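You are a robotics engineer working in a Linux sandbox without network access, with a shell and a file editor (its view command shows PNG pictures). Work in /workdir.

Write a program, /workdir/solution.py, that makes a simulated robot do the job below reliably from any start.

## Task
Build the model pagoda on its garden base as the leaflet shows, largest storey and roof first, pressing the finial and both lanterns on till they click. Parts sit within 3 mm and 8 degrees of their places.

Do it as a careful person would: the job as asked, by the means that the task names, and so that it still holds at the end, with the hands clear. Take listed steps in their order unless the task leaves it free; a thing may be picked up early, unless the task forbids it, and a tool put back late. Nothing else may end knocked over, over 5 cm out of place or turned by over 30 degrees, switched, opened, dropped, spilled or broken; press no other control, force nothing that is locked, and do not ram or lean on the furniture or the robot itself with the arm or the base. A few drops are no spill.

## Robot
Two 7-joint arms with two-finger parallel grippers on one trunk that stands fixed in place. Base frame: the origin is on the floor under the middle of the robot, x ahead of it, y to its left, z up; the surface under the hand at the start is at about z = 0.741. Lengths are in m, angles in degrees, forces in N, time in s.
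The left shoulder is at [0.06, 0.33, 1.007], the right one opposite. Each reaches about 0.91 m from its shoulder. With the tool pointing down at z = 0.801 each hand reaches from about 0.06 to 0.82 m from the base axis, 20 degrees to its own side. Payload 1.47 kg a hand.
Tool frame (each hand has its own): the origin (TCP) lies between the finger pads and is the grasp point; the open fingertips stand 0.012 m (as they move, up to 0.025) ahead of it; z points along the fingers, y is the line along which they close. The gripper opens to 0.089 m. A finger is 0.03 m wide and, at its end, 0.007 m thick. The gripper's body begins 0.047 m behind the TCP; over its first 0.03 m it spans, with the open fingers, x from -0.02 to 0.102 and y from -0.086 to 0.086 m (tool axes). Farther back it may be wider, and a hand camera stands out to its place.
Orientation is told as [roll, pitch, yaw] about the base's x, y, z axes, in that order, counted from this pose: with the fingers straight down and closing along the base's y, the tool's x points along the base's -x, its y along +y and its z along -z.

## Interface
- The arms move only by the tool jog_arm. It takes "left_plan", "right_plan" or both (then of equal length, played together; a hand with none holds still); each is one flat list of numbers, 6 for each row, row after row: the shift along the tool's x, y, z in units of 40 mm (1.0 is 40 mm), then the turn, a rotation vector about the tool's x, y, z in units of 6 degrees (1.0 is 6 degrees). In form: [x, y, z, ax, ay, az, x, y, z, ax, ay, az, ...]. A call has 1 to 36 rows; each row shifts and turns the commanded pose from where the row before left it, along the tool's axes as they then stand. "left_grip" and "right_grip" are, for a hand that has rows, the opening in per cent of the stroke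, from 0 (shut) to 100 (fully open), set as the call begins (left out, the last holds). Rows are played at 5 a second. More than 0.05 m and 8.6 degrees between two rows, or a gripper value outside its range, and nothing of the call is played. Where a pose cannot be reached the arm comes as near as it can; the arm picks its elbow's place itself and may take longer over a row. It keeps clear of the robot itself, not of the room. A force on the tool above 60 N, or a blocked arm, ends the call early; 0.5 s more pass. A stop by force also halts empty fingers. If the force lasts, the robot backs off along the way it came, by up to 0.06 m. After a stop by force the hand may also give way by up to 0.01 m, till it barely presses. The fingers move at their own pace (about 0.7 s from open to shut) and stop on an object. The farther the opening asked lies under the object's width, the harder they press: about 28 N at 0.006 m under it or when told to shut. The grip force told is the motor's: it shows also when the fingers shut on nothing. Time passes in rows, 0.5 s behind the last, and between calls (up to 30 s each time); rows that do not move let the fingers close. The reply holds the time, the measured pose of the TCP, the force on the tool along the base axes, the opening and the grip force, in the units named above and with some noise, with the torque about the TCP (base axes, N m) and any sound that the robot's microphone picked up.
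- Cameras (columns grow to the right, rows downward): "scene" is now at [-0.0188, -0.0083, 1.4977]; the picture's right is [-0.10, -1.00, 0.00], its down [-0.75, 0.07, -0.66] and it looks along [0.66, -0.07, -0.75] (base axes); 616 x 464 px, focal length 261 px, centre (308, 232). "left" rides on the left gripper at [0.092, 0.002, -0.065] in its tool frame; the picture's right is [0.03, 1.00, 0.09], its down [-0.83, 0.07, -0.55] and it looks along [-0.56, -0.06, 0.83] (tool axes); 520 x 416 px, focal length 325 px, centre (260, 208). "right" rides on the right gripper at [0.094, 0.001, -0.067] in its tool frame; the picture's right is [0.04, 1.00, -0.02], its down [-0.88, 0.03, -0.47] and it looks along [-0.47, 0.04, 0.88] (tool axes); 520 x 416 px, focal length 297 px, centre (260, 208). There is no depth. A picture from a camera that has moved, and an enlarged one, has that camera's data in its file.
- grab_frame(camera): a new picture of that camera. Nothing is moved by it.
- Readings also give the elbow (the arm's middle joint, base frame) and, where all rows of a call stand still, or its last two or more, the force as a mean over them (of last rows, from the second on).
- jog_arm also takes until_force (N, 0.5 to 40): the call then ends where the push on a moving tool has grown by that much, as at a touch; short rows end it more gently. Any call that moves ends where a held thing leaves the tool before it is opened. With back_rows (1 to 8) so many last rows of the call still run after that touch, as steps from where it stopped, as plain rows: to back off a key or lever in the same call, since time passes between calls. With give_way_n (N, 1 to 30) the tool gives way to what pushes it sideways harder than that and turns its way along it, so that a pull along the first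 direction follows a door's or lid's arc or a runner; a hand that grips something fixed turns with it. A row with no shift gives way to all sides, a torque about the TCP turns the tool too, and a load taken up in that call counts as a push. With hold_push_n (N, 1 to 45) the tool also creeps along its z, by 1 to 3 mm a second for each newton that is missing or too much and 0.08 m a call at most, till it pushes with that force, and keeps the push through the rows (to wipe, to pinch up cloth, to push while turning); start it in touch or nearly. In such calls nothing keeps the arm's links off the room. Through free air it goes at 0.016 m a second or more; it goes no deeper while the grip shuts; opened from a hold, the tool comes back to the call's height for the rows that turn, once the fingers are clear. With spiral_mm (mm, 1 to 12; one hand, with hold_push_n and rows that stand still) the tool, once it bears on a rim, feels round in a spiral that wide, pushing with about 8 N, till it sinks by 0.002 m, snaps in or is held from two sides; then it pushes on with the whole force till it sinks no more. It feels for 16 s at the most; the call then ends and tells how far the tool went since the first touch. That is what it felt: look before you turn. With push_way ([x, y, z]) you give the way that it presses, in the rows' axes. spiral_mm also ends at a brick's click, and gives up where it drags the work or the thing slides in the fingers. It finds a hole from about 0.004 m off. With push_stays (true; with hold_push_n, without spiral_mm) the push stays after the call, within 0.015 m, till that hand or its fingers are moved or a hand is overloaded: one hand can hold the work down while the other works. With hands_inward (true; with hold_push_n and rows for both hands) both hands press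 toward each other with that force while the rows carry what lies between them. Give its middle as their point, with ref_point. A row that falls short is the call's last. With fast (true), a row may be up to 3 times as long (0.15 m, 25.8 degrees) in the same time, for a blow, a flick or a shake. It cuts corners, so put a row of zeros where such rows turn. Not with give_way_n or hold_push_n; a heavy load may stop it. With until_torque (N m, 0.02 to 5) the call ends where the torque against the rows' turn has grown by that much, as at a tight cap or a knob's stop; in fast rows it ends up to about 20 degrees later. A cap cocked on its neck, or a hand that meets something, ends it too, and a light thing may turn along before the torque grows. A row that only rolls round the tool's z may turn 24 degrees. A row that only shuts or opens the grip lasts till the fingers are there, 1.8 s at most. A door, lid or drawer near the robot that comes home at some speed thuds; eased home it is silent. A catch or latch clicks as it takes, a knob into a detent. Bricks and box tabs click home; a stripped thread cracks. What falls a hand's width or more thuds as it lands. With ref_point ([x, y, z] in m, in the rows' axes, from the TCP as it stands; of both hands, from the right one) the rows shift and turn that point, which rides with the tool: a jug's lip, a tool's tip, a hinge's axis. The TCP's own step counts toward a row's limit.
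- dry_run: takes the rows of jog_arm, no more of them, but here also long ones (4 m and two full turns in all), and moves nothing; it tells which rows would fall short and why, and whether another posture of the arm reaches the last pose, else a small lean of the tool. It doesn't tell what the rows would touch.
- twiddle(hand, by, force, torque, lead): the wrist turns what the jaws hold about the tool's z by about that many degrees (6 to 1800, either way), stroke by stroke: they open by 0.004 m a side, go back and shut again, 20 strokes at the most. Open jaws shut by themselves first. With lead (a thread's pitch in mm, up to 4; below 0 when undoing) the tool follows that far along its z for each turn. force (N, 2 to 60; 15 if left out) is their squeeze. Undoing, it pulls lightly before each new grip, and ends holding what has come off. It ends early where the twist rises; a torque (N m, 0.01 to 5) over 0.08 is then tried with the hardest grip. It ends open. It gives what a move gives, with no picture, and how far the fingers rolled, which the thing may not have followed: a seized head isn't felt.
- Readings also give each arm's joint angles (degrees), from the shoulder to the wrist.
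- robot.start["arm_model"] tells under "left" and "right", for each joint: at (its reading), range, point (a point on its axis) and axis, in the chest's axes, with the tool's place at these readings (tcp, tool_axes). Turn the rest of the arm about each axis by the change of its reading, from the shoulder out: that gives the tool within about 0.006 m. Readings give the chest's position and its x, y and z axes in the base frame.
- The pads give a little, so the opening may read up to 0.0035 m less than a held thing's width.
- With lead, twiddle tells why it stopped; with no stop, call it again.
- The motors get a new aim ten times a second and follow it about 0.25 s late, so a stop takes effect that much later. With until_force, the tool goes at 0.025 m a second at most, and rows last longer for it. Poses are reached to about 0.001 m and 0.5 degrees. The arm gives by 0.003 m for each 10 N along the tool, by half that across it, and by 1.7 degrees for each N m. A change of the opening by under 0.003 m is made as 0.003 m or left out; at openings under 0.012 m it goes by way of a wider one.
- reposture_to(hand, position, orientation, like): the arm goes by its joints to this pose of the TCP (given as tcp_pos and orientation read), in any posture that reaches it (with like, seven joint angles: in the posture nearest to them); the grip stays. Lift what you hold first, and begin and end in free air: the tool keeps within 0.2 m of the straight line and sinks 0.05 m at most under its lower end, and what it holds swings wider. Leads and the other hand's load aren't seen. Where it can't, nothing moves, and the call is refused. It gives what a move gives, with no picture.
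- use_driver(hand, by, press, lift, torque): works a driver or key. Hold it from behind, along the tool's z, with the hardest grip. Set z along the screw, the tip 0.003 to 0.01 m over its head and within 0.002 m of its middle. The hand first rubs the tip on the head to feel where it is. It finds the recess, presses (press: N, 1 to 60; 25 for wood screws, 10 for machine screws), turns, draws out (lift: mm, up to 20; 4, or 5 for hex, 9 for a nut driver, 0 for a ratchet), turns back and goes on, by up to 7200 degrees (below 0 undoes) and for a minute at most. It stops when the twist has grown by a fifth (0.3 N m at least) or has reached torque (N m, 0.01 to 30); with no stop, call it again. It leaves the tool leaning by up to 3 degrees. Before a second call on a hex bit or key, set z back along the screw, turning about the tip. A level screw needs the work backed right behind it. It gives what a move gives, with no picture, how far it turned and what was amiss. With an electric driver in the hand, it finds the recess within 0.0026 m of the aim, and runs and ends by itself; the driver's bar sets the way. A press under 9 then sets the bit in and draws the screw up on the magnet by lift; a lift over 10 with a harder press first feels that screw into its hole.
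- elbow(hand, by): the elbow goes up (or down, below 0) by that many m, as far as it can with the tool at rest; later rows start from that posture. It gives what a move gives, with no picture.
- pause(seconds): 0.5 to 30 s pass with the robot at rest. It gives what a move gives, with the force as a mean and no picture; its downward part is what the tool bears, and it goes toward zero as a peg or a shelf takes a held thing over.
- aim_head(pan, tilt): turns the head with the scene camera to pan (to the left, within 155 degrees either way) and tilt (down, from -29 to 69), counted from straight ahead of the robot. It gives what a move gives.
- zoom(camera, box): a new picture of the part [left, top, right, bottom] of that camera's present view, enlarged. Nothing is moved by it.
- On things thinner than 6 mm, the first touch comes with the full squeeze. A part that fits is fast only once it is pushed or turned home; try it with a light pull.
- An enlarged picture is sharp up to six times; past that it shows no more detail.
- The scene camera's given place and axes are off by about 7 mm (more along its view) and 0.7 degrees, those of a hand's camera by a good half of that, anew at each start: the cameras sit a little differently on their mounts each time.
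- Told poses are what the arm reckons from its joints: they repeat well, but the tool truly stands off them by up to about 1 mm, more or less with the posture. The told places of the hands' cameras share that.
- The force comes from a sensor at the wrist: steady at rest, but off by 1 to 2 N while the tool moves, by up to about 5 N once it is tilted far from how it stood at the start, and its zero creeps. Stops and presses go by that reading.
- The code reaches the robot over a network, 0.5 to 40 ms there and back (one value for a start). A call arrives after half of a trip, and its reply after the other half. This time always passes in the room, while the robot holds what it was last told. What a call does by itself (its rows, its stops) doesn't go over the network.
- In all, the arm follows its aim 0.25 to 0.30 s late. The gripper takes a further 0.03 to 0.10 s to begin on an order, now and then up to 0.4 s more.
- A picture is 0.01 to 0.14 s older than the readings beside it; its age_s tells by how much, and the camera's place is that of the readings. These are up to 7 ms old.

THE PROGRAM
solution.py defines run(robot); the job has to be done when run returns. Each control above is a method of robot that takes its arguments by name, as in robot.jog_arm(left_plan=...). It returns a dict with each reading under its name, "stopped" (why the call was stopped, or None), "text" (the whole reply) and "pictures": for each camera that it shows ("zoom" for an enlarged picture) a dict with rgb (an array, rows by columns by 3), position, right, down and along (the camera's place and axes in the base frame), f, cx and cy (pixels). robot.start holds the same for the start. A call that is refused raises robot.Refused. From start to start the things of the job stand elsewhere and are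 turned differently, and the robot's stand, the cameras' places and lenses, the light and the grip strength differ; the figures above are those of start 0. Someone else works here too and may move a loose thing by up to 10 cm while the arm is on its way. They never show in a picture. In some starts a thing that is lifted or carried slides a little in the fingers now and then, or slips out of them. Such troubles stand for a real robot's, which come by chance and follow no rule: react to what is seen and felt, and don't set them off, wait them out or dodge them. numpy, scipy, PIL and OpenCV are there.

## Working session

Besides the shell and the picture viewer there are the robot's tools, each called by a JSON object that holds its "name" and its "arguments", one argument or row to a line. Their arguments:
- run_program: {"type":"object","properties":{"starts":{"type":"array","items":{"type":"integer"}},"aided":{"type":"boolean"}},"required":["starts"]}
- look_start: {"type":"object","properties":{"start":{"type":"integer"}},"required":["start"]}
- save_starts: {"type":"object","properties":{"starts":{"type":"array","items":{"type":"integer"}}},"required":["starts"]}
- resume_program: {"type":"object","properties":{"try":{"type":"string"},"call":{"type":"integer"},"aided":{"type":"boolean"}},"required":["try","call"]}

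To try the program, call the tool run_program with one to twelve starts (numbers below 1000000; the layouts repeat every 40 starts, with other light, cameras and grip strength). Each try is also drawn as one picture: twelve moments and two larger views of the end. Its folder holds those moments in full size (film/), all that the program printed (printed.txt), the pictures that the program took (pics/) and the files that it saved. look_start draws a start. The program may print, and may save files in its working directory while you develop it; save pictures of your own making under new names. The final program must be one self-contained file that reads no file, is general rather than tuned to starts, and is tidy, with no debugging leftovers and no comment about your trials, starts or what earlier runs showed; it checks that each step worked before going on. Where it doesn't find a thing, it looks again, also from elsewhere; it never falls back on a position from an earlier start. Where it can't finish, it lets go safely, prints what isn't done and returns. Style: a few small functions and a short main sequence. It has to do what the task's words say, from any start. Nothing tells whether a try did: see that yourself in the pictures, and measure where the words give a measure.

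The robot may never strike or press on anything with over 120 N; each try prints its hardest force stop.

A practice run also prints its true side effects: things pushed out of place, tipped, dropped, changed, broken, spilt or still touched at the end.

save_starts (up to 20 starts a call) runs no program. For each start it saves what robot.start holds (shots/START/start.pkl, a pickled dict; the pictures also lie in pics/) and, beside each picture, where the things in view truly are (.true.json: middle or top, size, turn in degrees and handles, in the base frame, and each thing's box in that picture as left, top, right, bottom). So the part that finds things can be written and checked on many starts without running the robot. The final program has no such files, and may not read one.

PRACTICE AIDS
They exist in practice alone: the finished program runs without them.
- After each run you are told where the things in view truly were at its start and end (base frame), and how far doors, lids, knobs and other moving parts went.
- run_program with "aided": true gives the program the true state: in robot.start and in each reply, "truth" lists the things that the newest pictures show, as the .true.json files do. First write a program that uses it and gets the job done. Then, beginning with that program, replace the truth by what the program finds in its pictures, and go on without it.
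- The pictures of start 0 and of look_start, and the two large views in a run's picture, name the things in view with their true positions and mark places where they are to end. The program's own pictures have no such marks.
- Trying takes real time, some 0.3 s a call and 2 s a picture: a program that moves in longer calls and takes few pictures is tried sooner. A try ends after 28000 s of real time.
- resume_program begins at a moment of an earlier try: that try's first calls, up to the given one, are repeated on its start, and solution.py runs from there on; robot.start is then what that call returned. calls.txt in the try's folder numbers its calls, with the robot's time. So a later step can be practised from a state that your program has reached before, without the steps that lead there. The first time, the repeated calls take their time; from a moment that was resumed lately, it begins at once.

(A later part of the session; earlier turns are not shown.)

```bash
cd /workdir && cat src/f_setup.py src/d_kinematics.py src/h_look.py
```

```text
# ---------------------------------------------------------------- finding the work and truing the cameras

DESK_HEIGHT = 0.748
MAT_MIDDLE = -40.5


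def plan_view(view, pose, x, y, step):
    """The view's colours on a grid in the x-y plane of a pose, with the grid's points."""
    grid = np.stack(np.meshgrid(np.arange(*x, step), np.arange(*y, step), [0.0], indexing="ij"), -1)[:, :, 0]
    points = apply(pose, grid)
    pixels = view.project(points)
    return sample(cv2.blur(view.rgb, (3, 3)), pixels) * view.inside(pixels)[..., None], points


def mat_guess(view):
    """The greenest oblong of the mat's size at desk height, and the share of it that is green."""
    best = (0.0, None)
    for yaw in range(-20, 21):
        level = shift(0.55, 0, DESK_HEIGHT) @ turn("z", yaw)
        rgb, points = plan_view(view, level, (-0.4, 0.45), (-0.8, 0.8), 5 * MM)
        share = cv2.blur(cv2.blur(np.float32(greenish(rgb)), (163, 45)), (9, 5))
        if share.max() > best[0]:
            best = (share.max(), frame(points.reshape(-1, 3)[share.argmax()], level[:3, :3]))
    return best


def balance(camera, view, base):
    """Notes how the plinth's grey compares with the mat's green in this camera, unless a shadow lies on either."""
    spots = [(x, y, 24.8) for x in (-20, -15, -10, 10, 15, 20) for y in range(-20, 21, 5)]
    grey = np.median(sample(view.rgb, view.project(apply(base.pose, np.array(spots) * base.mm))), 0)
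    if 1.15 < grey[1] / camera.green[1] < 1.8:
        camera.grey_by_green = (camera.grey_by_green + 2 * grey / camera.green) / 3


def spot_base(base, view, reach, yaws):
    """Where one view shows the garden base near its present pose, and how surely; a coarse search, then a fine one."""
    fine = []
    for depth, size, reach, yaws in ((0.12, 1.5 * MM, reach, yaws), (0.06, 0.7 * MM, 6 * MM, (-0.7, 0, 0.7))):
        sight = base.centre() - view.pose[:3, 3]
        rough = [match(base, [view], [frame(sight * farther) @ about(base, turn("z", yaw)) for yaw in yaws],
                       ball(reach, size), size) for farther in np.linspace(-depth, depth, 13)]
        for found in (base.at(pose) for _, pose in sorted(rough, key=first)[-3:]):
            fit([(found, found.pose, (10, 10, 10, 0.5, 0.5, 3))], [view])
            fine.append((certainty(found, [view]), found.pose))
        base = base.at(max(fine, key=first)[1])
    return max(fine, key=first)


def find_base(rig):
    """The garden base as the head camera sees it."""
    base = Thing("garden base", garden_base())
    for pan in (0, 25, -25):
        rig.call("aim_head", pan=pan, tilt=49)
        whole = rig.head.whole()
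        share, mat = mat_guess(whole)
        if share > 0.3:
            base.pose = mat @ shift(-MAT_MIDDLE * MM)
            view = rig.head.close_up(whole, base.centre(), 0.17)
            score, pose = spot_base(base, view, 0.06, range(-6, 7, 2))
            if score > 0.25:
                balance(rig.head, view, base.at(pose))
                base.pose = frame(view.on_level(view.project(pose[:3, 3]), DESK_HEIGHT)) @ turn("z", bearing(pose[:3, 0]))
                return base, (rig.head, view, pose)
    raise Trouble("the garden base is not to be seen")


def views_of_base(arm, base):
    """Close-ups of the base from six unlike attitudes, far and near, each with the pose at which it shows the base."""
    centre, looks, used = base.centre(), [], [arm.pose]
    tools = [attitude(arm.outward(centre) + heading, tilt) @ turn("z", roll)
             for heading in (0, -40, 40) for tilt in (0, 20, 40, 60) for roll in (0, -40, 40, -80, 80)]
    near, far = (arm.within_reach([arm.looking_at(centre, tool, distance) for distance in distances for tool in tools])
                 for distances in ((0.21, 0.25, 0.29), (0.48, 0.44, 0.4)))
    while near and far and len(looks) < 6 and len(used) < 10:
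        poses = far if len(used) in (1, 6) else near
        used.append(max(poses, key=lambda pose: round(min(apart(pose, old)[1] for old in used))))
        arm.travel(used[-1])
        view = arm.camera.close_up(arm.camera.whole(), centre, 0.09)
        score, pose = spot_base(base, view, 0.04, (-2, 0, 2))
        DBG('base', arm.hand, used[-1], arm.reading("joint angles"), score, pose)
        if score > 0.25:
            base = base.at(pose)
            balance(arm.camera, view, base)
            looks.append((arm.camera, view, pose))
    if len(looks) < 4:
        raise Trouble(f"the {arm.hand} camera does not see the garden base well")
    return looks


def calibrate(base, looks):
    """Finds how the cameras truly sit, together with the base's pose and the kit's scale."""
    cameras = list(dict.fromkeys(camera for camera, _, _ in looks))
    eyes, start = [view.pose for _, view, _ in looks], level(looks[-1][2])
    spreads = np.r_[0.05, [0.03] * 3, 0.001, 0.001, 0.05, ([0.004, 0.004, 0.012] + [0.01] * 3) * len(cameras),
                    ([0.0005] * 3 + [0.001] * 3) * len(looks)]

    def arrange(x):
        base.pose = start @ twist(x[1:7])
        for k, camera in enumerate(cameras):
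            camera.correction = twist(x[7 + 6 * k:])
        for (camera, view, _), eye, offset in zip(looks, eyes, x[-6 * len(looks):].reshape(-1, 6)):
            view.pose = eye @ camera.correction @ twist(offset)
            view.pose[:3, 3] = base.pose[:3, 3] + (view.pose[:3, 3] - base.pose[:3, 3]) / (1 + x[0])

    x, sightings = np.zeros(len(spreads)), []
    for _, view, pose in looks:
        base.pose = pose
        sightings.append(Sighting(view, base, (), 0.7 * MM))
    for tolerance in (100, 10, 1):
        x = adjust(arrange, x, spreads, sightings, tolerance)
    for reach in (2.0, 1.5, 1.0, 0.7, 0.5):
        sightings = [Sighting(view, base, (), reach * MM) for _, view, _ in looks]
        x = adjust(arrange, x, spreads, sightings)
    DBG('calib', 1 + x[0], base.pose, x[7:25] * 1000, np.abs(x[25:].reshape(-1, 6)).max(0) * 1000, [s.clear.mean() for s in sightings], [np.median(np.abs(s.misses())) for s in sightings])
    if min(sighting.clear.mean() for sighting in sightings) < 0.3:
        raise Trouble("the cameras do not agree on the garden base")
    return 1 + x[0]


def furnish(rig, pose, scale):
    """Notes the garden base, what stands round it, and its parts, whose places are not known yet."""
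    rig.desk = Thing("desk", surroundings(), 1.0, pose)
    rig.base = Thing("garden base", garden_base(), scale, pose)
    rig.mat = Thing("mat", cutting_mat(), scale, pose @ shift(MAT_MIDDLE * scale * MM))
    rig.holder = Thing("holder", holder(), scale, pose @ shift(36.3 * scale * MM, -388.3 * scale * MM))
    rig.parts = [Thing(name, shape, scale) for name, shape in kit().items()]
    rig.leaflet = Thing("leaflet", leaflet(), 1.0, pose @ shift(0.103, -0.23, -0.003))
    rig.things = [rig.desk, rig.mat, rig.holder, rig.base, *rig.parts, rig.leaflet]


def find_leaflet(rig):
    """Notes just where the leaflet stands; in the view's hues alone its print does not show."""
    view, sheet = rig.head.whole(), rig.leaflet
    view.rgb = np.uint8(view.rgb / (view.rgb.max(2, keepdims=True) + 1.0) * min(view.white.max(), 255))
    sheet.pose = match(sheet, [view], [sheet.pose], ball(0.1, 2 * MM) * (0.16, 1, 1), 2 * MM, rig.things)[1]
    fit([(sheet, sheet.pose, (3, 3, 0.01, 0.01, 0.01, 0.5))], [view], rig.things)
    DBG('leaflet', inverse(rig.base.pose) @ sheet.pose)


def get_ready(rig):
    """Raises both hands, finds the garden base and trues the cameras on it."""
    for camera in (rig.head, *(arm.camera for arm in rig.arms)):
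        camera.correction = np.eye(4)
    for arm in rig.arms:
        arm.slide(shift(z=max(0, arm.home[2, 3] - arm.pose[2, 3])) @ arm.pose, 30 * MM)
    for arm in rig.arms:
        arm.reposture(arm.home, arm.home_posture)
    base, *looks = find_base(rig)
    furnish(rig, base.pose, 1.0)
    for arm in rig.arms:
        looks += views_of_base(arm, base)
        arm.retire()
    scale = calibrate(base, looks)
    furnish(rig, base.pose, scale)
    find_leaflet(rig)
# ---------------------------------------------------------------- arm kinematics

def attitude(heading, tilt=0.0):
    """Tool axes with the camera's side toward the heading and the fingers leaning that way from straight down."""
    return turn("z", heading) @ turn("y", -tilt) @ turn("x", 180)


class Kinematics:
    """Forward and inverse kinematics of one arm, for many postures at a time (degrees)."""

    def __init__(self, model, chest):
        self.axes = unit(np.array(model["axis"]) @ chest[:3, :3].T)
        self.points = apply(chest, model["point"])
        self.tool = chest @ frame(model["tcp"], Rotation.from_matrix(np.array(model["tool_axes"]).T).as_matrix())
        self.points, self.axes, self.tool = (v[0] for v in self.chain(-np.array([model["at"]])))
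        self.sense = np.sign(self.axes[0, 2])
        self.low = np.maximum(np.array(model["range"])[:, 0] + 6, [-110, -70, -75, 32, -100, -86, -180])
        self.high = np.minimum(np.array(model["range"])[:, 1] - 6, [110, 110, 75, 168, 100, 125, 180])

    def chain(self, joints):
        """Places and axes of the joints, and the tool's pose."""
        pose, points, axes = np.tile(np.eye(4), (len(joints), 1, 1)), [], []
        for axis, point, angles in zip(self.axes, self.points, np.radians(joints).T):
            points.append(pose[:, :3, :3] @ point + pose[:, :3, 3])
            axes.append(pose[:, :3, :3] @ axis)
            step = np.tile(np.eye(4), (len(joints), 1, 1))
            step[:, :3, :3] = Rotation.from_rotvec(angles[:, None] * axis).as_matrix()
            step[:, :3, 3] = point - step[:, :3, :3] @ point
            pose = pose @ step
        return np.stack(points, 1), np.stack(axes, 1), pose @ self.tool

    def easy_posture(self, poses):
        """A posture with the elbow up and the wrist untwisted that roughly suits each pose."""
        reach = poses[:, :3, 3] - 0.25 * poses[:, :3, 2] - self.points[0]
        outward = np.degrees(np.arctan2(reach[:, 1], reach[:, 0]))
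        heading = np.degrees(np.arctan2(poses[:, 0, 1], -poses[:, 1, 1]))
        lean = np.degrees(np.arctan2((poses[:, :2, 2] * unit(reach[:, :2])).sum(1), -poses[:, 2, 2]))
        joints = np.tile([0.0, 25, 0, 90, 0, 65, 0], (len(poses), 1))
        joints[:, 0], joints[:, 6] = self.sense * outward, self.sense * wrap(outward - heading)
        joints[:, 5] -= lean
        return joints

    def solve(self, poses, seeds=None):
        """Postures that reach the poses, and whether each does."""
        poses = np.array(poses)
        wished = self.easy_posture(poses) if seeds is None else np.array(np.broadcast_to(seeds, (len(poses), 7)))
        joints, stiffness = np.clip(wished, self.low, self.high), np.array([0.5, 0, 1, 0, 0.6, 0, 0])
        for pull in [3e-3] * 10 + [3e-4] * 6 + [0] * 8:
            points, axes, tool = self.chain(joints)
            turns = Rotation.from_matrix(poses[:, :3, :3] @ tool[:, :3, :3].transpose(0, 2, 1)).as_rotvec()
            miss = np.c_[poses[:, :3, 3] - tool[:, :3, 3], 0.3 * turns]
            jacobian = np.concatenate([np.cross(axes, tool[:, None, :3, 3] - points), 0.3 * axes], 2)
            excess = (joints - np.clip(joints, self.low + 14, self.high - 14)) * np.eye(7)[6]
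            springs = pull * (stiffness + 1 / 3 + 30 * (excess != 0)) + 2e-5
            normal = jacobian @ jacobian.transpose(0, 2, 1) + springs[..., None] * np.eye(7)
            drive = jacobian @ miss[..., None] + pull * np.radians(stiffness * (wished - joints) - 30 * excess)[..., None]
            step = np.degrees(np.linalg.solve(normal, drive)[..., 0])
            joints = np.clip(joints + step / np.maximum(1, np.abs(step).max(1, keepdims=True) / 25),
                             self.low, self.high)
        return joints, np.linalg.norm(miss, axis=1) < 0.5 * MM

    def link_boxes(self, joints):
        """Boxes round the upper arm, the elbow and the forearm, and the tool's pose."""
        points, axes, tool = self.chain(joints)
        axes, boxes = axes * np.sign(self.axes.sum(1))[:, None], []
        for at, along, hinge, size in ((2, 2, 3, box(65, 80, (-330, 0))), (3, 4, 3, box((-130, 65), 105, 70)),
                                       (5, 4, 5, box(50, 70, (-342, 45)))):
            pose = np.tile(np.eye(4), (len(tool), 1, 1))
            pose[:, :3] = np.stack([np.cross(axes[:, hinge], axes[:, along]), axes[:, hinge], axes[:, along],
                                    points[:, at]], 2)
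            boxes.append(pose @ size)
        return np.stack(boxes, 1), tool

    def room(self, joints):
        """How far each joint is from its limits; the elbow's last degrees hardly add to the reach."""
        return np.minimum(joints - self.low - (0, 0, 0, 9, 0, 0, 0), self.high - joints)

    def strain(self, joints):
        """How awkward postures are: near a joint's limit, or with the wrist twisted."""
        return 0.6 * np.exp(-self.room(joints) / 8).sum(1) + (joints[:, 4] / 130) ** 2 + (joints[:, 6] / 230) ** 2


def fingertips(width):
    """How far the fingertips stand ahead of the TCP at this opening."""
    return np.sqrt(0.055 ** 2 - (width / 2 - 0.009) ** 2) - 0.03004


@functools.cache
def hand_boxes(width):
    """The fingers, gripper, camera and wrist in the tool frame."""
    y, tip = width / 2 / MM, fingertips(width) / MM
    finger = [(15.5, y, y + 7.2, tip - 41, tip), (8.5, y + 7, y + 13.5, tip - 41, tip - 6),
              (15, y + 1, y + 19, tip - 54, tip - 39), (12, y + 13, y + 34, -48, tip - 48),
              (13, y + 28, min(88, y + 50), -75, tip - 57)]
    body = [box(24, 54, (-75, -45)), box(33, 55, (-115, -72)), box(46, 52, (-295, -112)),
            box((-62, -30), 24, (-124, -79)), box((72, 115), 19, (-104, -61)), box((30, 80), 9, (-132, -86))]
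    return np.array([box(x, (side * a, side * b), (c, d)) for x, a, b, c, d in finger for side in (-1, 1)] + body)
# ---------------------------------------------------------------- looking closely

def vantage(arm, points, subjects, across=(), keep_off=()):
    """Takes the hand to where its camera sees the points clearly: from above, or across other lines of sight."""
    centre = (points.min(0) + points.max(0)) / 2
    poses = [arm.looking_at(centre, attitude(arm.outward(centre) + heading, tilt) @ turn("z", roll), distance, -8)
             for distance in (0.17, 0.23, 0.3, 0.4) for heading in range(-60, 61, 30) for tilt in range(0, 101, 20)
             for roll in (0, -60, 60)]
    screens = box_faces(np.concatenate([arm.other.boxes()] + [thing.pose @ thing.boxes for thing in arm.rig.standing()
                                                              if thing not in subjects]))

    def worth(pose):
        eye = pose @ arm.mount
        sight, seen = centre - eye[:3, 3], apply(inverse(eye), points[::1 + len(points) // 60])
        clear = first_hit(apply(inverse(eye), screens), seen / seen[:, 2:])[0] > seen[:, 2] - 8 * MM
        slant = min([min(np.sin(np.radians(angle(sight, line))), 0.94) for line in across] or [-unit(sight)[2] ** 3])
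        return (clear.mean() + 0.02) * slant / (np.linalg.norm(sight) + 0.25 + 0.0006 * apart(pose, arm.pose)[1])

    best = sorted(((worth(pose), pose) for pose in arm.within_reach(poses, keep_off)), key=first)[-20:]
    for _, pose in sorted(best, key=lambda one: -one[0] * (0.15 + max(arm.headroom(one[1]), -10 * MM)))[:8]:
        with contextlib.suppress(Trouble):
            return arm.travel(pose)
    raise Trouble(f"the {arm.hand} camera cannot get a view of the {subjects[0].name}")


def share_in_view(rig, thing, view):
    points = thing.points()
    return (view.inside(view.project(points)) & seen_from(view, points, covers_of(view, thing, rig.things), 5 * MM)).mean()


def presence(rig, part, camera, whole):
    """How well a camera's present view bears a part out at its place; in doubt, an enlarged one decides."""
    (focus, radius), spreads = part.handle(), (2, 2, 1, 1, 1, 4)
    score = settle(rig, part.at(part.pose), [whole], spreads) * (radius > 12 * whole.pixel_size(focus))
    if score < FAINT:
        view = camera.close_up(whole, focus, radius + 10 * MM)
        score = max(score, settle(rig, part.at(part.pose), [view], spreads))
        SNAP('presence', [view], [part], rig)
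    DBG('  presence', camera.name, part.name, score) if score < FAINT or camera is rig.head else 0
    return score


def check_neighbours(rig, part, camera, whole):
    """Forgets the place of any loose part near this one that the view should show there but does not."""
    for other in rig.loose():
        near = other is not part and np.linalg.norm((other.centre() - part.centre())[:2]) < 0.17
        if near and share_in_view(rig, other, whole) > 0.8 and presence(rig, other, camera, whole) < ABSENT:
            DBG('gone', other.name)
            rig.forget(other)


def track(rig, part, views, pivot, spreads):
    """Fits a part that may have slid or swung a little about a pivot's y; tells how well the views bear it out."""
    size, sway = min(part.radius / 25, 1.2 * MM), min(4, 0.25 / part.radius)
    poses = [pivot @ turn("y", k * sway) @ inverse(pivot) @ part.pose for k in sorted(range(-5, 6), key=abs)]
    offsets = ball(12 * size, size, spreads[1] * MM)[:, (0, 2, 1)] @ pivot[:3, :3].T
    rival = part.at(match(part, views, poses, offsets, size, rig.things)[1])
    scores = [settle(rig, thing, views, spreads, pivot=pivot) for thing in (part, rival)]
    if scores[1] > scores[0] + 0.04:
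        DBG('  jumped', scores)
        part.pose = rival.pose
    return max(scores)


def nearer_arm(rig, part):
    return min(rig.arms, key=lambda arm: np.linalg.norm(arm.home[:3, 3] - part.centre()))


def likeliest(rig, part, views):
    """The score and the pose at which close views best show a part: resting, or else askew, or else tumbled."""
    def best():
        return max(((score * plausibility(rig, part, pose), pose) for score, pose in finds), key=first)

    rivals = [part.at(part.pose), part.at(guess(rig, part, views, under(rig, part))[1])]
    finds = [(settle(rig, rival, views), rival.pose) for rival in rivals]
    if best()[0] < SURE:
        finds += [guess_askew(rig, part, views, pose) for _, pose in finds]
    if best()[0] < SURE:
        finds.append(guess_tumbled(rig, part, views, part.pose))
        DBG('  askew', finds)
    return best()


def inspect(rig, part):
    """Finds just how a loose part lies, from two close views."""
    arm = nearer_arm(rig, part)
    arm.other.retire()
    supposed = part.at(part.pose)
    wholes, views, (focus, radius), across = [], [], part.handle(), [part.pose[:3, 2]] * int(part.long)
    for _ in range(2):
        vantage(arm, part.points()[np.linalg.norm(part.points() - focus, axis=1) < radius + MM], [part], across)
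        wholes.append(arm.camera.whole())
        views.append(arm.camera.close_up(wholes[-1], focus, radius + 15 * MM))
        across.append(focus - views[-1].pose[:3, 3])
        if len(views) == 1:
            check_neighbours(rig, part, arm.camera, wholes[0])
    if part.long:
        score = track(rig, part, views + wholes, frame(focus), (2, 2, 3, 1, 1, 1))
    else:
        score, part.pose = likeliest(rig, part, views)
    axis = part.pose[:3, 2]
    if part.shape.period == ROUND:
        part.pose = frame(part.pose[:3, 3]) @ turn("z", bearing(axis)) @ turn("y", angle(axis, UP))
    DBG('inspect', part.name, score, part.pose)
    SNAP('inspect', views, [part], rig)
    if score < FAINT:
        part.pose = supposed.pose
        rig.forget(part)
        rig.doubted.append(supposed)
```

```bash
cd /workdir && cat src/i_plan.py src/i_rescue.py
```

```text
# ---------------------------------------------------------------- where parts go and how to hold them

HOVER = 25 * MM
PARTING = 60 * MM         # between the hands, before and after one hands a part to the other
AWKWARD, HARD = 6, 8      # costs of a move


@dataclass
class Place:
    """Where a part is to go."""
    support: Thing
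    offset: np.ndarray      # the part's pose in the support's frame
    entry: float = 0.0      # how far above that it first meets anything
    guide: Thing = None     # what it meets there, if not the support
    clicks: bool = False
    drop: float = 0.0       # how far above its seat it is let go
    slant: float = 0.0      # how much its way down leans toward the front
    gap: float = 5 * MM     # how far above the entry it is lined up, so as to be well seen

    def pose(self, height=0.0):
        pose = level(self.support.pose) @ shift(-self.slant * max(0, height - self.entry), 0, height) @ self.offset
        if self.guide:
            pose[:2, 3] += (self.guide.top() - pose[:3, 3])[:2] * np.clip(height / self.entry, 0, 1)
        return pose


def places(rig):
    """The place of each part in the model."""
    base, mm = rig.base, rig.base.mm
    left, right, steps, *tower, pole, cap, spire, tip = rig.parts
    return {left: Place(base, shift(-81.5 * mm, 48 * mm, 13.44 * mm), 5.8 * mm, clicks=True, drop=1.5 * mm),
            right: Place(base, shift(-81.5 * mm, -48 * mm, 13.44 * mm), 5.8 * mm, clicks=True, drop=1.5 * mm),
            steps: Place(base, shift(-47.3 * mm, 0, 9.1 * mm), 3.6 * mm, drop=1 * mm, slant=0.16, gap=HOVER),
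            **{part: Place(below, shift(z=below.shape.seat * mm), below.shape.entry * mm)
               for below, part in zip([base] + tower, tower)},
            pole: Place(base, shift(z=13.44 * mm), 209 * mm, tower[-2], drop=2 * mm, gap=HOVER),
            cap: Place(tower[-1], shift(z=tower[-1].shape.seat * mm), 58.5 * mm, pole, drop=7.5 * mm),
            spire: Place(cap, shift(z=cap.shape.seat * mm), 47 * mm, pole, drop=2.5 * mm),
            tip: Place(spire, shift(z=(spire.shape.seat + 2) * mm), 6.6 * mm, pole, clicks=True, drop=2 * mm)}


def shallowness(inset):
    """The cost of a hold that reaches only so far in from the pads' edges: a slight slide would end it."""
    return np.interp(inset / MM, (2, 9), (1, 0))


class Grips:
    """The ways to hold a part: tool poses in its frame, by turn about its axis and by kind of grip."""

    def __init__(self, part):
        self.part, self.turns, kinds = part, np.arange(0, 360, min(part.shape.period, 180)), []
        for group, (band, pitch) in enumerate(itertools.product(part.shape.bands, range(-140, 141, 10))):
            width, length, low, high = np.array(band[:4]) * part.mm
            spots = np.stack(np.meshgrid(np.linspace(-0.47, 0.47, 15) * length, 0,
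                                         np.linspace(-0.47, 0.47, 15) * (high - low)), -1).reshape(-1, 3)
            side, _, ahead = apply(inverse(attitude(0, pitch)), spots).T
            middle = (band[4:] or [np.eye(4)])[0] @ shift(z=(low + high) / 2)
            pads = max(1, max(length, 12 * MM) * (high - low) / (30 * 12 * MM ** 2))
            for aside, depth in itertools.product(np.arange(-12, 13, 4) * MM, np.r_[-8:0:2, 0:6, 6:19:2] * MM):
                inset = np.minimum(depth - ahead, 15 * MM - np.abs(side - aside))
                cover = np.clip(inset / (3 * MM) - 0.25, 0, 1)
                if cover.max() > 0.5 and cover.mean() * pads > 0.04:
                    weakness = 0.4 / min(cover.mean() * pads, 1) ** 0.8 + abs(cover @ spots[:, 0]) / cover.sum() / 0.01
                    weakness += abs(aside) / 0.05 + ((pitch - 10) / 100) ** 2 + shallowness(inset.max())
                    tool = middle @ attitude(0, pitch) @ shift(aside, 0, depth - fingertips(width))
                    kinds.append((tool, width, weakness, group))
        hands = np.array([tool @ hand_boxes(width + 4 * MM) for tool, width, _, _ in kinds])
        kinds = itertools.compress(kinds, clearances(hands, part.boxes, MM).min(1) > 0.3 * MM)
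        tools, self.widths, self.weakness, groups = map(np.array, zip(*kinds))
        self.tools = np.array([turn("z", degrees) @ tools for degrees in self.turns])
        _, self.leaders, self.groups = np.unique(groups, return_index=True, return_inverse=True)

    def costs(self, rig, pose, rise):
        """How ill each arm, turn and kind of grip suits the part at this pose and up to so far above it."""
        tools, fixed = pose @ self.tools, rig.obstacles([self.part])
        leaders = tools[:, self.leaders].reshape(-1, 4, 4)
        costs = np.array([(arm.effort(leaders, fixed) + arm.effort(shift(z=rise) @ leaders, fixed)) / 2
                          for arm in rig.arms]).reshape(2, len(tools), -1)[..., self.groups]
        turns, kinds = np.nonzero(np.isfinite(costs).any(0))
        costs[:, turns, kinds] += crowding(tools[turns, kinds], self.widths[kinds], 2.5 * MM, fixed)
        return costs


def backed_off(tools, distance):
    """Tool poses after rising so far, at first with the fingers sliding along what lies between them."""
    slide, tools = unit(UP - tools[..., 2:3, 1] * tools[..., :3, 1]), tools.copy()
    tools[..., :3, 3] += UP * distance + (slide - UP) * min(distance, 15 * MM)
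    return tools


def gaps_on_the_way(tools, widths, gap, fixed):
    """How near each obstacle is to the hand on its way down to each pose, with the fingers on a part or opened by a gap."""
    hands = np.array([np.concatenate([hand_boxes(round(width + 2 * more, 4)), hand_boxes(round(width, 4))[:2]])
                      for width, more, _ in np.broadcast(widths, gap, tools[:, 0, 0])]).reshape(-1, 18, 4, 4)
    gaps = np.full((len(tools), len(fixed)), 10 * MM)
    for rise, spare in np.array([(0, 0), (12, 0), (30, 4), (60, 4)]) * MM:
        free = gaps.min(1) > -2 * MM
        moving = backed_off(tools[free], rise)[:, None] @ hands[free]
        gaps[free] = np.minimum(gaps[free], clearances(moving, fixed, 10 * MM + spare) - spare)
    return gaps


def crowding(tools, widths, gap, fixed):
    gaps = gaps_on_the_way(tools, widths, gap, fixed)
    return np.where(gaps.min(1) < 0.3 * MM, np.inf, 1.5 * ((1 - gaps / (10 * MM)) ** 4).sum(1))


@dataclass
class Move:
    """A part's way from where it lies to a place."""
    cost: float
    part: Thing
    arm: Arm
    tool: np.ndarray            # in the part's frame
    width: float
    place: Place = None
    push: np.ndarray = None     # the way of a shove, which has no place
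    onward: "Move" = None       # what the other hand does with the part from that place on


def cheapest(moves):
    return min(moves, key=lambda move: move.cost, default=Move(np.inf, None, None, None, 0))


def best_move(rig, grips, pose, taking, leaving, place):
    """The cheapest grip that serves for both taking a part from a pose and leaving it at a place."""
    turns = grips.turns - grips.turns[:, None]
    unlike = np.where(turns % grips.part.shape.period, np.inf, 0)[..., None]
    moves = []
    for arm, costs in zip(rig.arms, taking[:, :, None] + leaving[:, None] + unlike + grips.weakness):
        take, leave, kind = np.unravel_index(np.argsort(costs, axis=None)[:150], costs.shape)
        ends = np.r_[shift(z=2 * HOVER) @ pose @ grips.tools[take, kind],
                     place.pose(place.entry + HOVER) @ grips.tools[leave, kind]]
        costs = costs[take, leave, kind] + 0.1 * arm.effort(ends, rig.obstacles(rig.parts)).reshape(2, -1).sum(0)
        k = costs.argmin()
        moves.append(Move(costs[k], grips.part, arm, grips.tools[take[k], kind[k]], grips.widths[kind[k]],
                          replace(place, offset=place.offset @ turn("z", turns[take[k], leave[k]]))))
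    return cheapest(moves)


def free_spots(rig, part, shunned=()):
    """Up to three spots of the mat, in its frame, where a part has room to rest."""
    spots = np.stack(np.meshgrid(np.arange(-0.08, 0.081, 0.02), np.arange(-0.34, 0.341, 0.02), 0), -1).reshape(-1, 3)
    posts = np.array([rig.mat.pose @ frame(spot) @ box(1, 1, (5, 100)) for spot in spots])[:, None]
    room = clearances(posts, np.array([*rig.obstacles([rig.desk, rig.mat]), *shunned]), 0.09).min(1) - np.abs(spots) @ (0.1, 0.03, 0)
    for _ in range(3):
        spot = spots[room.argmax()]
        if room.max() > 0.8 * min(part.radius, 0.075):
            yield spot
        room[np.linalg.norm(spots - spot, axis=1) < 0.08] = -1


def best_hook(rig, part, arm):
    """How an arm can pinch an upturned roof between its hole and its eave, with the fingers' corners."""
    hole, depth, fixed = part.shape.hole * part.mm, 7.3 * part.mm, rig.obstacles([part])
    width = part.mesh.high[1] - hole
    pinches = np.array([turn("z", side) @ shift(-depth / np.tan(np.radians(2 * pitch)), half * (hole + width / 2), depth)
                        @ turn("y", pitch) @ shift(15 * MM * np.sign(pitch), 0, -fingertips(width))
                        for side in range(0, 360, 90) for half in (-1, 1) for pitch in (-35, 45)])
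    tools = part.pose @ pinches
    costs = arm.effort(tools, fixed) + arm.effort(shift(z=2 * HOVER) @ tools, fixed) + crowding(tools, width, 3 * MM, fixed)
    return Move(costs.min() + apart(arm.home, part.pose)[0], part, arm, pinches[costs.argmin()], width)


def best_hand_over(rig, grips, arm, leaving, place):
    """How this arm can lift an upturned roof and pass it to the other one, which leaves it at its place."""
    move, fixed = best_hook(rig, grips.part, arm), rig.obstacles([grips.part])
    leave, kind = np.unravel_index((leaving + grips.weakness).argmin(), leaving.shape)
    meetings = np.array([shift(0.47, 0, rig.mat.pose[2, 3] + 0.3) @ turn("z", yaw * arm.side) @ turn("x", tilt * arm.side)
                         @ turn("z", spin) for yaw in (-60, -30, 0, 30) for tilt in (45, 65, 85) for spin in range(0, 360, 15)])

    def effort(either, tool, away):
        return sum(either.effort(meetings @ shift(z=z) @ tool, fixed) for z in (0, away))

    costs = effort(arm, move.tool, -PARTING) + [effort(arm.other, tool, PARTING) for tool in grips.tools[:, kind]]
    costs += crowding(meetings @ shift(z=-PARTING) @ move.tool, move.width, 5 * MM, fixed)
    take, k = np.unravel_index(costs.argmin(), costs.shape)
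    place = replace(place, offset=place.offset @ turn("z", grips.turns[leave] - grips.turns[take]))
    DBG('  hand over', arm.hand, move.cost, costs.min(), leaving[leave, kind], k)
    return replace(move, cost=move.cost + costs.min() + leaving[leave, kind],
                   place=Place(rig.mat, inverse(rig.mat.pose) @ meetings[k]),
                   onward=Move(0, grips.part, arm.other, grips.tools[take, kind], grips.widths[kind], place))


def plan(rig, part, place):
    """The next move toward getting a part to its place: straight there, by way of the other hand,
    or by way of the mat and a better grip."""
    grips = Grips(part)
    leaving = grips.costs(rig, place.pose(place.drop), place.entry + HOVER)
    if part.shape.hole and part.pose[2, 2] < 0:
        return cheapest(best_hand_over(rig, grips, arm, costs, place) for arm, costs in zip(rig.arms, leaving[::-1]))
    taking = grips.costs(rig, part.pose, 2 * HOVER)
    moves = [best_move(rig, grips, part.pose, taking, leaving, place)]
    DBG('  plan', part.name, moves[0].cost, (taking + grips.weakness).min((1, 2)), (leaving + grips.weakness).min((1, 2)))
    if moves[0].cost > AWKWARD and np.isfinite(taking).any() and not part.long:
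        for spot, rest in itertools.product(free_spots(rig, part), part.shape.rests[:2]):
            for yaw in unlike_yaws(part, rest, 90):
                stop = Place(rig.mat, resting(part, spot, yaw, rest))
                resting_there = grips.costs(rig, stop.pose(), 2 * HOVER)
                moves.append(best_move(rig, grips, part.pose, taking, resting_there, stop))
                moves[-1].cost += best_move(rig, grips, stop.pose(), resting_there, leaving, place).cost
                DBG('  via', stop.pose(), moves[-1].cost)
    return cheapest(moves)


def plan_press(rig, part):
    """How the edges of the fingers, a little apart, can bear on both sides of a part's point."""
    width, fixed = 6.5 * part.mm, rig.obstacles([part])
    ways = list(itertools.product(range(0, 360, 15), (0, 90, -90), (0, 10, -10, 20, -20)))
    tools = np.array([frame(part.top()) @ attitude(heading, tilt + lean)
                      @ shift(15 * MM * np.sign(tilt), 0, 12 * MM * bool(tilt) - fingertips(width))
                      for heading, tilt, lean in ways])
    costs = [arm.effort(tools, fixed) + arm.effort(shift(z=2 * HOVER) @ tools, fixed) for arm in rig.arms]
    costs += crowding(shift(z=-6 * MM) @ tools, width, 4 * MM, fixed) + np.abs(ways) @ (0, 0.003, 0.05)
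    arm, k = np.unravel_index(costs.argmin(), costs.shape)
    DBG('  press plan', arm, ways[k], costs.min())
    if np.isinf(costs.min()):
        raise Trouble(f"there is no room to press the {part.name}")
    return Move(costs.min(), part, rig.arms[arm], inverse(part.pose) @ tools[k], width)
# ---------------------------------------------------------------- getting parts out of tight spots

STRIDE = 9 * MM


def by_trial(point, judge):
    """The best of many tool poses with the point between the fingertips, after some rounds of small changes to the good
    ones. The judge tells which of them it keeps, with the room that each leaves, its cost and one more finding."""
    draws, tip = RANDOM.uniform((0, -35, -45, -13, -5, 2), (360, 75, 45, 13, 5, 8), (8000, 6)), shift(z=fingertips(0))
    tools = [frame(point) @ attitude(heading, tilt) @ turn("x", roll) @ frame(np.array(inside) * MM) @ inverse(tip)
             for heading, tilt, roll, *inside in draws]
    for spread in (2, 1.5, 1.2, 0.9, 0.6, 0.4, 0.2, 0):
        tools, room, costs, findings = judge(np.array(tools))
        costs = costs + np.interp(room / MM, (-50, 1, 4), (102, 1, 0))
        k, *_ = order = np.argsort(costs)
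        good = order[np.sort(np.unique(np.round(3 * tools[order, :3, :2]), axis=0, return_index=True)[1])[:int(10 + 60 * spread)]]
        best = costs[k] if room[k] > 0.3 * MM else np.inf, tools[k], findings[k]
        changes = RANDOM.normal(size=(len(good), 25, 6)) * np.repeat([MM, 0.05], 3) * spread * (np.arange(25) > 0)[:, None]
        tools = [tool @ tip @ twist(change) @ inverse(tip) for tool, some in zip(tools[good], changes) for change in some]
    DBG('  trial', best[0], 'room', room[k] * 1000, findings[k] * 1000)
    return best


def best_pinch(rig, part, fixed):
    """Any hold, at two nearly opposite points, that will do to lift a part from among these obstacles."""
    arm, points = nearer_arm(rig, part), np.linspace(*part.points()[part.mesh.edges.T], 16).reshape(-1, 3)
    points = points[np.unique(np.round(points / (1.3 * MM)), axis=0, return_index=True)[1]]

    def centred(tool):
        x, y, z = apply(inverse(tool), points).T
        inset = np.minimum(15 * MM - np.abs(x), fingertips(min(np.ptp(y), OPEN)) - z)
        low, high = y[inset > -MM].min(initial=-MM), y[inset > -MM].max(initial=MM)
        a, b = ((inset > 1.8 * MM) & (np.abs(y - end) < 0.3 * MM) for end in (low, high))
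        skew = np.hypot(x[a, None] - x[b], z[a, None] - z[b]).min(initial=1) / (high - low) + (high - low > OPEN - 15 * MM)
        depth = min(inset[a].max(initial=0), inset[b].max(initial=0))
        return skew, depth, tool @ shift(y=(low + high) / 2), min(high - low, OPEN)

    def judge(tools):
        holds = sorted(map(centred, tools), key=first)
        skews, depths, tools, widths = map(np.array, zip(holds[0], *(hold for hold in holds if hold[0] < 0.3)))
        costs = arm.effort(tools, fixed) + 4 * skews + shallowness(depths)
        return tools, gaps_on_the_way(tools, widths, 2 * MM, fixed).min(1), costs, widths

    cost, tool, width = by_trial(part.centre(), judge)
    return Move(cost, part, arm, inverse(part.pose) @ tool, width)


def plan_fetch(rig, part, shunned=()):
    """How to lift a part out of a tight spot and lay it down on a free one."""
    move, fixed = best_pinch(rig, part, rig.obstacles([part])), rig.obstacles([part])
    spins = np.array([turn("z", spin) for spin in range(0, 360, part.shape.period)])
    rest = max(part.shape.rests, key=lambda rest: (rest[2] @ spins @ part.pose[2]).max())
    stops = [Place(rig.mat, resting(part, spot, yaw, rest) @ spin, drop=drop * MM)
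             for spot in free_spots(rig, part, shunned) for yaw in range(0, 360, 30) for drop in (0, 2, 5)
             for spin in (spins if rest[2, 2] < 1 else spins[:1])]
    stops = [stop for stop in stops if not part.long or on_mat(rig.mat, part.at(stop.pose()).points()).all()]
    if not stops:
        return cheapest([])
    tools = np.array([stop.pose(stop.drop) for stop in stops]) @ move.tool
    costs = move.arm.effort(tools, fixed) + crowding(tools, move.width, 4 * MM, fixed) + [stop.drop / (2 * MM) for stop in stops]
    if part.long:
        room = clearances(np.array([stop.pose() @ part.boxes for stop in stops]), rig.obstacles([part, rig.mat, rig.desk]), 0.1)
        costs += np.interp(room.min(1), (0, 10 * MM, 0.1), (1000, 10, 0))
    costs += [apart(stop.pose(), part.pose)[1] / 400 + abs(stop.offset[1, 2]) for stop in stops]
    return replace(move, cost=move.cost + 0.1 * costs.min(), place=stops[costs.argmin()])


def plan_clearing(rig, part):
    """How to lay aside the loose part that is most in the way of getting at this one."""
    others = [other for other in rig.loose() if other is not part and not other.long]
    wish = best_pinch(rig, part, rig.obstacles([part, *others]))
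    tool = part.pose @ wish.tool
    gap, other = min([(gaps_on_the_way(tool[None], wish.width, 2 * MM, other.pose @ other.boxes).min(), other)
                      for other in others], key=first, default=(1, None))
    if gap > 2 * MM:
        return cheapest([])
    move = plan_fetch(rig, other, tool @ hand_boxes(wish.width))
    return replace(move, cost=move.cost + wish.cost + 1)


def gains_along(rig, part, way):
    """How much nearer a part comes to more room with each stride that it can slide this way."""
    fixed, floor = rig.obstacles([part]), rig.mat.pose[2, 3]
    tops, strides = fixed[:, 2, 3] + np.abs(fixed[:, 2, :3]).sum(1), np.array([frame(way * k * STRIDE) for k in range(10)])
    gaps, spots = clearances(strides[:, None] @ part.pose @ part.boxes, fixed, 0.12), part.centre() + strides[:, :3, 3]
    free = (gaps > np.minimum(gaps[0], 4 * MM) - 1.5 * MM)[:, tops > part.centre()[2] - 4 * MM].all(1)
    free &= apply(inverse(rig.mat.pose), spots)[:, 0] > (-0.07 if way[0] < 0.2 else -1)
    near = np.clip(1 - gaps / np.clip(2 * (tops - floor), 0.02, 0.12), 0, 1)[:, tops > floor + MM]
    cramped = (near ** 2).sum(1) + 0.2 * ~on_mat(rig.mat, spots, 0)
    counts = 1 + np.flatnonzero(np.logical_and.accumulate(free[1:]))
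    return np.maximum.accumulate(((cramped[0] - cramped[counts]) / counts)[::-1])[::-1] * counts


def best_shove(rig, part, way, gains):
    """How the shut fingers can come down behind a part and shove it this way, and how far."""
    arm, fixed = nearer_arm(rig, part), rig.obstacles([part])

    def judge(tools):
        x, y, z = ((part.centre() - tools[:, None, :3, 3]) @ tools[:, :3, :3])[:, 0].T
        tools = tools[(np.abs(x) < 13.5 * MM) & (np.abs(y) < 5.5 * MM) & (z < fingertips(0) - 1.5 * MM)]
        starts, touching = frame(way * ((part.points() - part.centre()) @ way).min()) @ tools, np.ones(len(tools), bool)
        while touching.any():
            starts[touching] = frame(-way * 2.5 * MM) @ starts[touching]
            touching[touching] = gaps_on_the_way(starts[touching], 0, 0, part.pose @ part.boxes).min(1) < 0.5 * MM
        rooms = np.tile(gaps_on_the_way(starts, 0, 0, fixed).min(1), (len(gains), 1))
        for k in range(len(gains)):
            going = rooms[k] > (-5 * MM if k < 2 else 0)
            moved = frame(way * (k + 1) * STRIDE) @ starts[going, None] @ hand_boxes(0)
            rooms[k:, going] = np.minimum(rooms[k, going], clearances(moved, fixed, 4 * MM).min(1))
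        last = np.maximum((rooms > MM).sum(0) - 1, 1)
        costs = 0.8 + 0.4 / np.maximum(gains[last], 0.01) + arm.effort(tools, fixed)
        return tools, rooms[last, range(len(last))], costs, np.c_[(starts - tools)[:, :3, 3] @ way, (last + 1) * STRIDE]

    cost, tool, (start, length) = by_trial(part.centre(), judge)
    return Move(cost, part, arm, inverse(part.pose) @ frame(way * start) @ tool, 0, push=way * length)


def plan_nudge(rig, part):
    """The best shove along any of a few unlike ways that promise a part more room."""
    ways, moves = [(rig.mat.pose @ turn("z", degrees))[:3, 0] for degrees in range(0, 360, 15)], []
    for way, gains in sorted(((way, gains_along(rig, part, way)) for way in ways), key=lambda one: -one[1].max(initial=0)):
        if gains[1:].max(initial=0) > 0.1 and len(moves) < 3 and all(angle(way, move.push) > 50 for move in moves):
            moves.append(best_shove(rig, part, way, gains))
    return cheapest(moves)


def plan_rescue(rig, part, mishaps):
    """The next move toward freeing a part; the more often gripping it went wrong, the sooner one that lies low is shoved."""
    moves = [plan_fetch(rig, part)]
    moves[0].cost += mishaps
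    if moves[0].cost > 1.6 and not part.long:
        moves.append(plan_clearing(rig, part))
        if part.points()[:, 2].min() < rig.base.top()[2] + 3 * MM:
            moves.append(plan_nudge(rig, part))
    DBG('  rescue', [move.cost for move in moves])
    return cheapest(moves)
```

```bash
cd /workdir && cat src/g_survey.py | head -120; ls runs | tail -20; cat dev/t5.py; cat dev/lib.py
```

```text
# ---------------------------------------------------------------- finding the parts

ABSENT, FAINT, SURE = 0.2, 0.26, 0.42      # scores of a match


def on_mat(mat, points, margin=5 * MM):
    return (np.abs(apply(inverse(mat.pose), points))[..., :2] < mat.mesh.high[:2] - margin).all(-1)


def step_under(base, points):
    """How high the garden base's ground or plinth stands under each point."""
    within = [(np.abs(apply(np.linalg.inv(base.pose @ step), points))[:, :2] < 1).all(1) for step in base.boxes[:2]]
    return (np.transpose(within) * 2 * base.boxes[:2, 2, 3]).max(1, keepdims=True)


def under(rig, thing):
    return np.r_[thing.centre()[:2], rig.mat.pose[2, 3]]


def hint(rig, part, views, tried):
    """The spot over which the part's colour stands out most, leaving out what is known or was tried."""
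    total, seen, step = 0, 0, 2 * MM
    for view in map(copy.copy, views):
        view.rgb = view.rgb.copy()
        for thing in rig.standing():
            cv2.fillConvexPoly(view.rgb, cv2.convexHull(np.int32(view.project(thing.points()).clip(-9999, 9999))), 0)
        rgb, points = plan_view(view, rig.base.pose @ shift(z=4 * MM), (-0.205, 0.1), (-0.64, 0.64), step)
        shown, tints = rgb.any(2), hues(view, rgb)[..., :2]
        desk = np.median(np.r_[tints[5:22][shown[5:22]], [(0.25, -0.27)]], 0)
        unlike_desk = 1 - np.exp(-((tints - desk) ** 2).sum(2) / 0.2 ** 2)
        total, seen = total + likeness(view, rgb, [part.shape.colour])[..., 0] * unlike_desk * shown, seen + shown
    spread = 0.3 * min(part.radius, 0.05) / step
    near, along = (cv2.GaussianBlur(total / (seen + 0.5), (0, 0), k * spread, sigmaY=spread) for k in (1, 5))
    contrast = (near - 0.9 * along) * (1.2 + on_mat(rig.mat, points, -5 * MM))
    for spot in tried:
        contrast[np.linalg.norm((points - spot)[..., :2], axis=2) < 0.8 * part.radius] = 0
    return points.reshape(-1, 3)[contrast.argmax()] - UP * 4 * MM


def resting(part, spot, yaw, rest):
    """The pose of a part that rests with its centre over a spot."""
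    pose = turn("z", yaw) @ rest @ frame(-part.middle)
    return frame(spot - UP * apply(pose, part.mesh.points)[:, 2].min()) @ pose


def unlike_yaws(part, rest, step):
    """Turns about the vertical, in such steps, at each of which a resting part looks different."""
    return np.arange(0, 360 if rest[2, 2] < 1 else 1 if part.shape.period == ROUND else part.shape.period, step)


def settle(rig, part, views, spreads=(3, 3, 3, 6, 6, 6), without=(), pivot=None):
    """Fits a part to the views and tells how well they bear it out."""
    others = [thing for thing in rig.things if thing not in without]
    pivot = frame(part.centre()) if pivot is None else pivot
    return certainty(part, fit([(part, pivot, spreads)], views, others), others)


def guess(rig, part, views, spot, without=()):
    """The score and the pose at which the views best show a part resting near a spot."""
    size = min(part.radius / 22, 3 * MM)
    others, flat = [thing for thing in rig.things if thing not in without], ball(0.85 * part.radius, size)
    offsets = np.concatenate([flat + UP * step_under(rig.base, spot + flat)]
                             + [flat[~on_mat(rig.mat, spot + flat)] - UP * drop * MM for drop in (3.5, 7)])
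    rough, fine = [], []
    for rest in part.shape.rests:
        for _, yaws in itertools.groupby(unlike_yaws(part, rest, 200 * size / part.radius), lambda yaw: yaw // 90):
            rough.append(match(part, views, [resting(part, spot, yaw, rest) for yaw in yaws], offsets, size, others))
    rivals = [part.at(pose) for score, pose in rough if score > 0.8 * max(rough, key=first)[0]]
    rivals += [part.at(rival.pose @ shift(z=SHAFT * part.mm) @ turn("x", 180)) for rival in rivals if part.long and rival.pose[2, 2] < 0.5]
    for rival in rivals:
        spreads = (3, 3, 0.5, 0.2, 0.2, 6) if on_mat(rig.mat, rival.centre()) else (3, 3, 2, 5, 5, 6)
        fine.append((settle(rig, rival, views, spreads, without), rival.pose))
    return max(fine, key=first)


def guess_askew(rig, part, views, pose, without=()):
    """The score and the pose at which the views best show a part lying at any slant and height near a pose."""
    found, others = part.at(pose), [thing for thing in rig.things if thing not in without]
    for sway, size in ((15, part.radius / 16), (6, part.radius / 30)):
        poses = [about(found, twist(np.radians([0, 0, 0, *turns]))) for turns in ball(2.3 * sway, sway, 2 * sway)]
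        offsets = ball(0.6 * sway * size, size, 0.6 * sway * size)
        found.pose = match(found, views, poses, offsets, min(size, 4 * MM), others)[1]
    return 0.9 * settle(rig, found, views, without=without), found.pose


def guess_tumbled(rig, part, views, pose, without=()):
    """The score and the pose at which the views best show a part lying in any attitude near a pose."""
    size, others, rough = part.radius / 14, [thing for thing in rig.things if thing not in without], []
    centre = apply(pose, part.middle) + 2 * size * UP
    for tilt in range(10, 180, 20):
        headings = np.linspace(0, 360, int(18 * np.sin(np.radians(tilt))) + 1, endpoint=False)
        poses = [frame(centre) @ turn("z", heading) @ turn("y", tilt) @ turn("z", spin) @ frame(-part.middle)
                 for heading in headings for spin in unlike_yaws(part, np.eye(4), 18)]
        rough.append(match(part, views, poses, ball(8.5 * size, size, 5.5 * size), min(size, 4 * MM), others))
    seeds = [pose] + [seed for _, seed in sorted(rough, key=first)[-2:]]
    return max((guess_askew(rig, part, views, seed, without) for seed in seeds), key=first)


def guess_upright_pillar(rig, part, views):
    """The score and the pose at which the views best show both edges of the pillar's shaft, standing up."""
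    feet = rig.holder.pose[:3, 3] + ball(0.14, 1.5 * MM)
    points, total, count = feet[:, None] + np.linspace(40, 190, 10)[:, None] * UP * part.mm, 0, 4
    for view in views:
        table = cv2.dilate(edge_strengths(view.tones), np.ones((3, 3)))
        run = view.project(points + UP * MM) - view.project(points)
        way = np.round(np.arctan2(run[..., 0], -run[..., 1]) / np.pi * WAYS).astype(int) % WAYS
        aside = unit(np.cross(UP, points - view.pose[:3, 3])) * part.mesh.high[0]
        pixels = np.round(view.project([points + aside, points - aside])).astype(int)
        inside, (u, v) = view.inside(pixels).all(0), np.moveaxis(pixels.clip(0, view.size - 1), -1, 0)
        total, count = total + (np.sqrt(table[v, u, way].prod(0)) * inside).sum(1), count + inside.sum(1)
    foot = feet[(total / count).argmax()]
    found = part.at(frame(foot - UP * 7 * MM * (not on_mat(rig.mat, foot, 0))))
    return settle(rig, found, views, (2, 2, 1, 0.5, 0.5, 1)), found.pose


def plausibility(rig, part, pose):
    """Less than 1 if a part at this pose would have its core within the desk, the leaflet or the model's lower parts."""
    (focus, radius), nest = part.at(pose).handle(), (part, places(rig)[part].support)
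    solid = [rig.desk, rig.mat, rig.leaflet, rig.base] + [thing for thing in rig.built if thing not in nest and not thing.long]
    core = frame(focus) @ box(0.2 * radius / MM, 0.2 * radius / MM, 0.5)
045_start57
045_start58
045_start59
045_start61
045_start62
045_start63
045_start64
045_start71
045_start74
046_start103
046_start114
046_start43
046_start46
046_start48
046_start49
046_start50
046_start51
046_start53
046_start54
046_start87
from lib import *
from lib import _fmt
F=sorted(glob.glob('/workdir/runs/046_start54/*inspect_rightlantern.pkl'))
for f in (F[0],F[3],F[4]):
    rig,V=snap('046_start54/'+f.split('/')[-1][:4]); part=rig.parts[1]
    names=[t.name for t in rig.things for _ in range(len(t.boxes)) if (t.pose is not None or t in rig.last_seen) and t is not part]
    fixed=rig.obstacles([part])
    M=inverse(rig.mat.pose)
    print('lantern',apply(M,part.pose[:3,3])*1000,apply(M,part.top())*1000,'leaflet',apply(M,rig.leaflet.pose[:3,3])*1000,bearing((M@rig.leaflet.pose)[:3,0]), 'gap',clearances((part.pose@part.boxes)[None],fixed)[0][-1]*1000)
    m=best_pinch(rig,part,fixed); T=part.pose@m.tool
    g=gaps_on_the_way(T[None],m.width,2*MM,fixed)[0]
    print(m.cost,(M@T)[:3,2],[(names[k],round(g[k]*1000,1)) for k in np.argsort(g)[:3]])
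ims=[draw(v,[part,rig.leaflet,rig.mat],1.3,rig.things,count=500) for v in V]
mont(ims,'../pics/m.png',2,1)
import sys,json,pickle,glob,time
sys.path.insert(0,'/workdir')
from mont import mont
from build import source
open('/tmp/lib_src.py','w').write(source())
exec(compile(source(),'/tmp/lib_src.py','exec'))
np.set_printoptions(precision=3,suppress=True,linewidth=170)
def picture(f):
    d=json.load(open(f.replace('.png','.json'))); d['rgb']=cv2.imread(f)[...,::-1].copy(); return d
def pview(f,corr=np.eye(4),white=150.):
    p=picture(f); return View(p['rgb'],camera_pose(p)@corr,p['f'],np.array([p['cx'],p['cy']])-.5,np.ones(3)*white,np.zeros((0,4,3)))
def draw(view,things,k=1,others=(),col=(0,255,255),count=1200,img=None):
    img=cv2.resize(view.rgb,None,fx=k,fy=k,interpolation=cv2.INTER_CUBIC if k>=1 else cv2.INTER_AREA) if img is None else img
    for t in things:
        if t.pose is None: continue
        p,_=outline(view,t,covers_of(view,t,others),count)
        for u,v in (view.project(apply(t.pose,p))+.5)*k-.5: img[int(round(v)),int(round(u))]=col
    return img
class Fake:
    class Refused(Exception): pass
    def __init__(s,n): s.start=pickle.load(open(f'/workdir/shots/{n%40}/start.pkl','rb'))
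def set_arm(arm,pose,width=None):
    q,ok=arm.kinematics.solve([pose]); R=arm.rig.readings; h=arm.hand
    R[h+'_tcp_pos']=pose[:3,3]; R[h+'_orientation']=Rotation.from_matrix((pose@turn('y',180))[:3,:3]).as_euler('xyz',degrees=True); R[h+'_joint angles']=q[0]
    if width is not None: R[h+'_width']=width
def snap(f):
    f=glob.glob('/workdir/runs/'+f+'*.pkl')[0]; D=pickle.load(open(f,'rb')); return RESTORE(None,D['state']),[UNPACK(v) for v in D['views']]
def six(T): return untwist(T)*np.repeat([1000,57.3],3)
```

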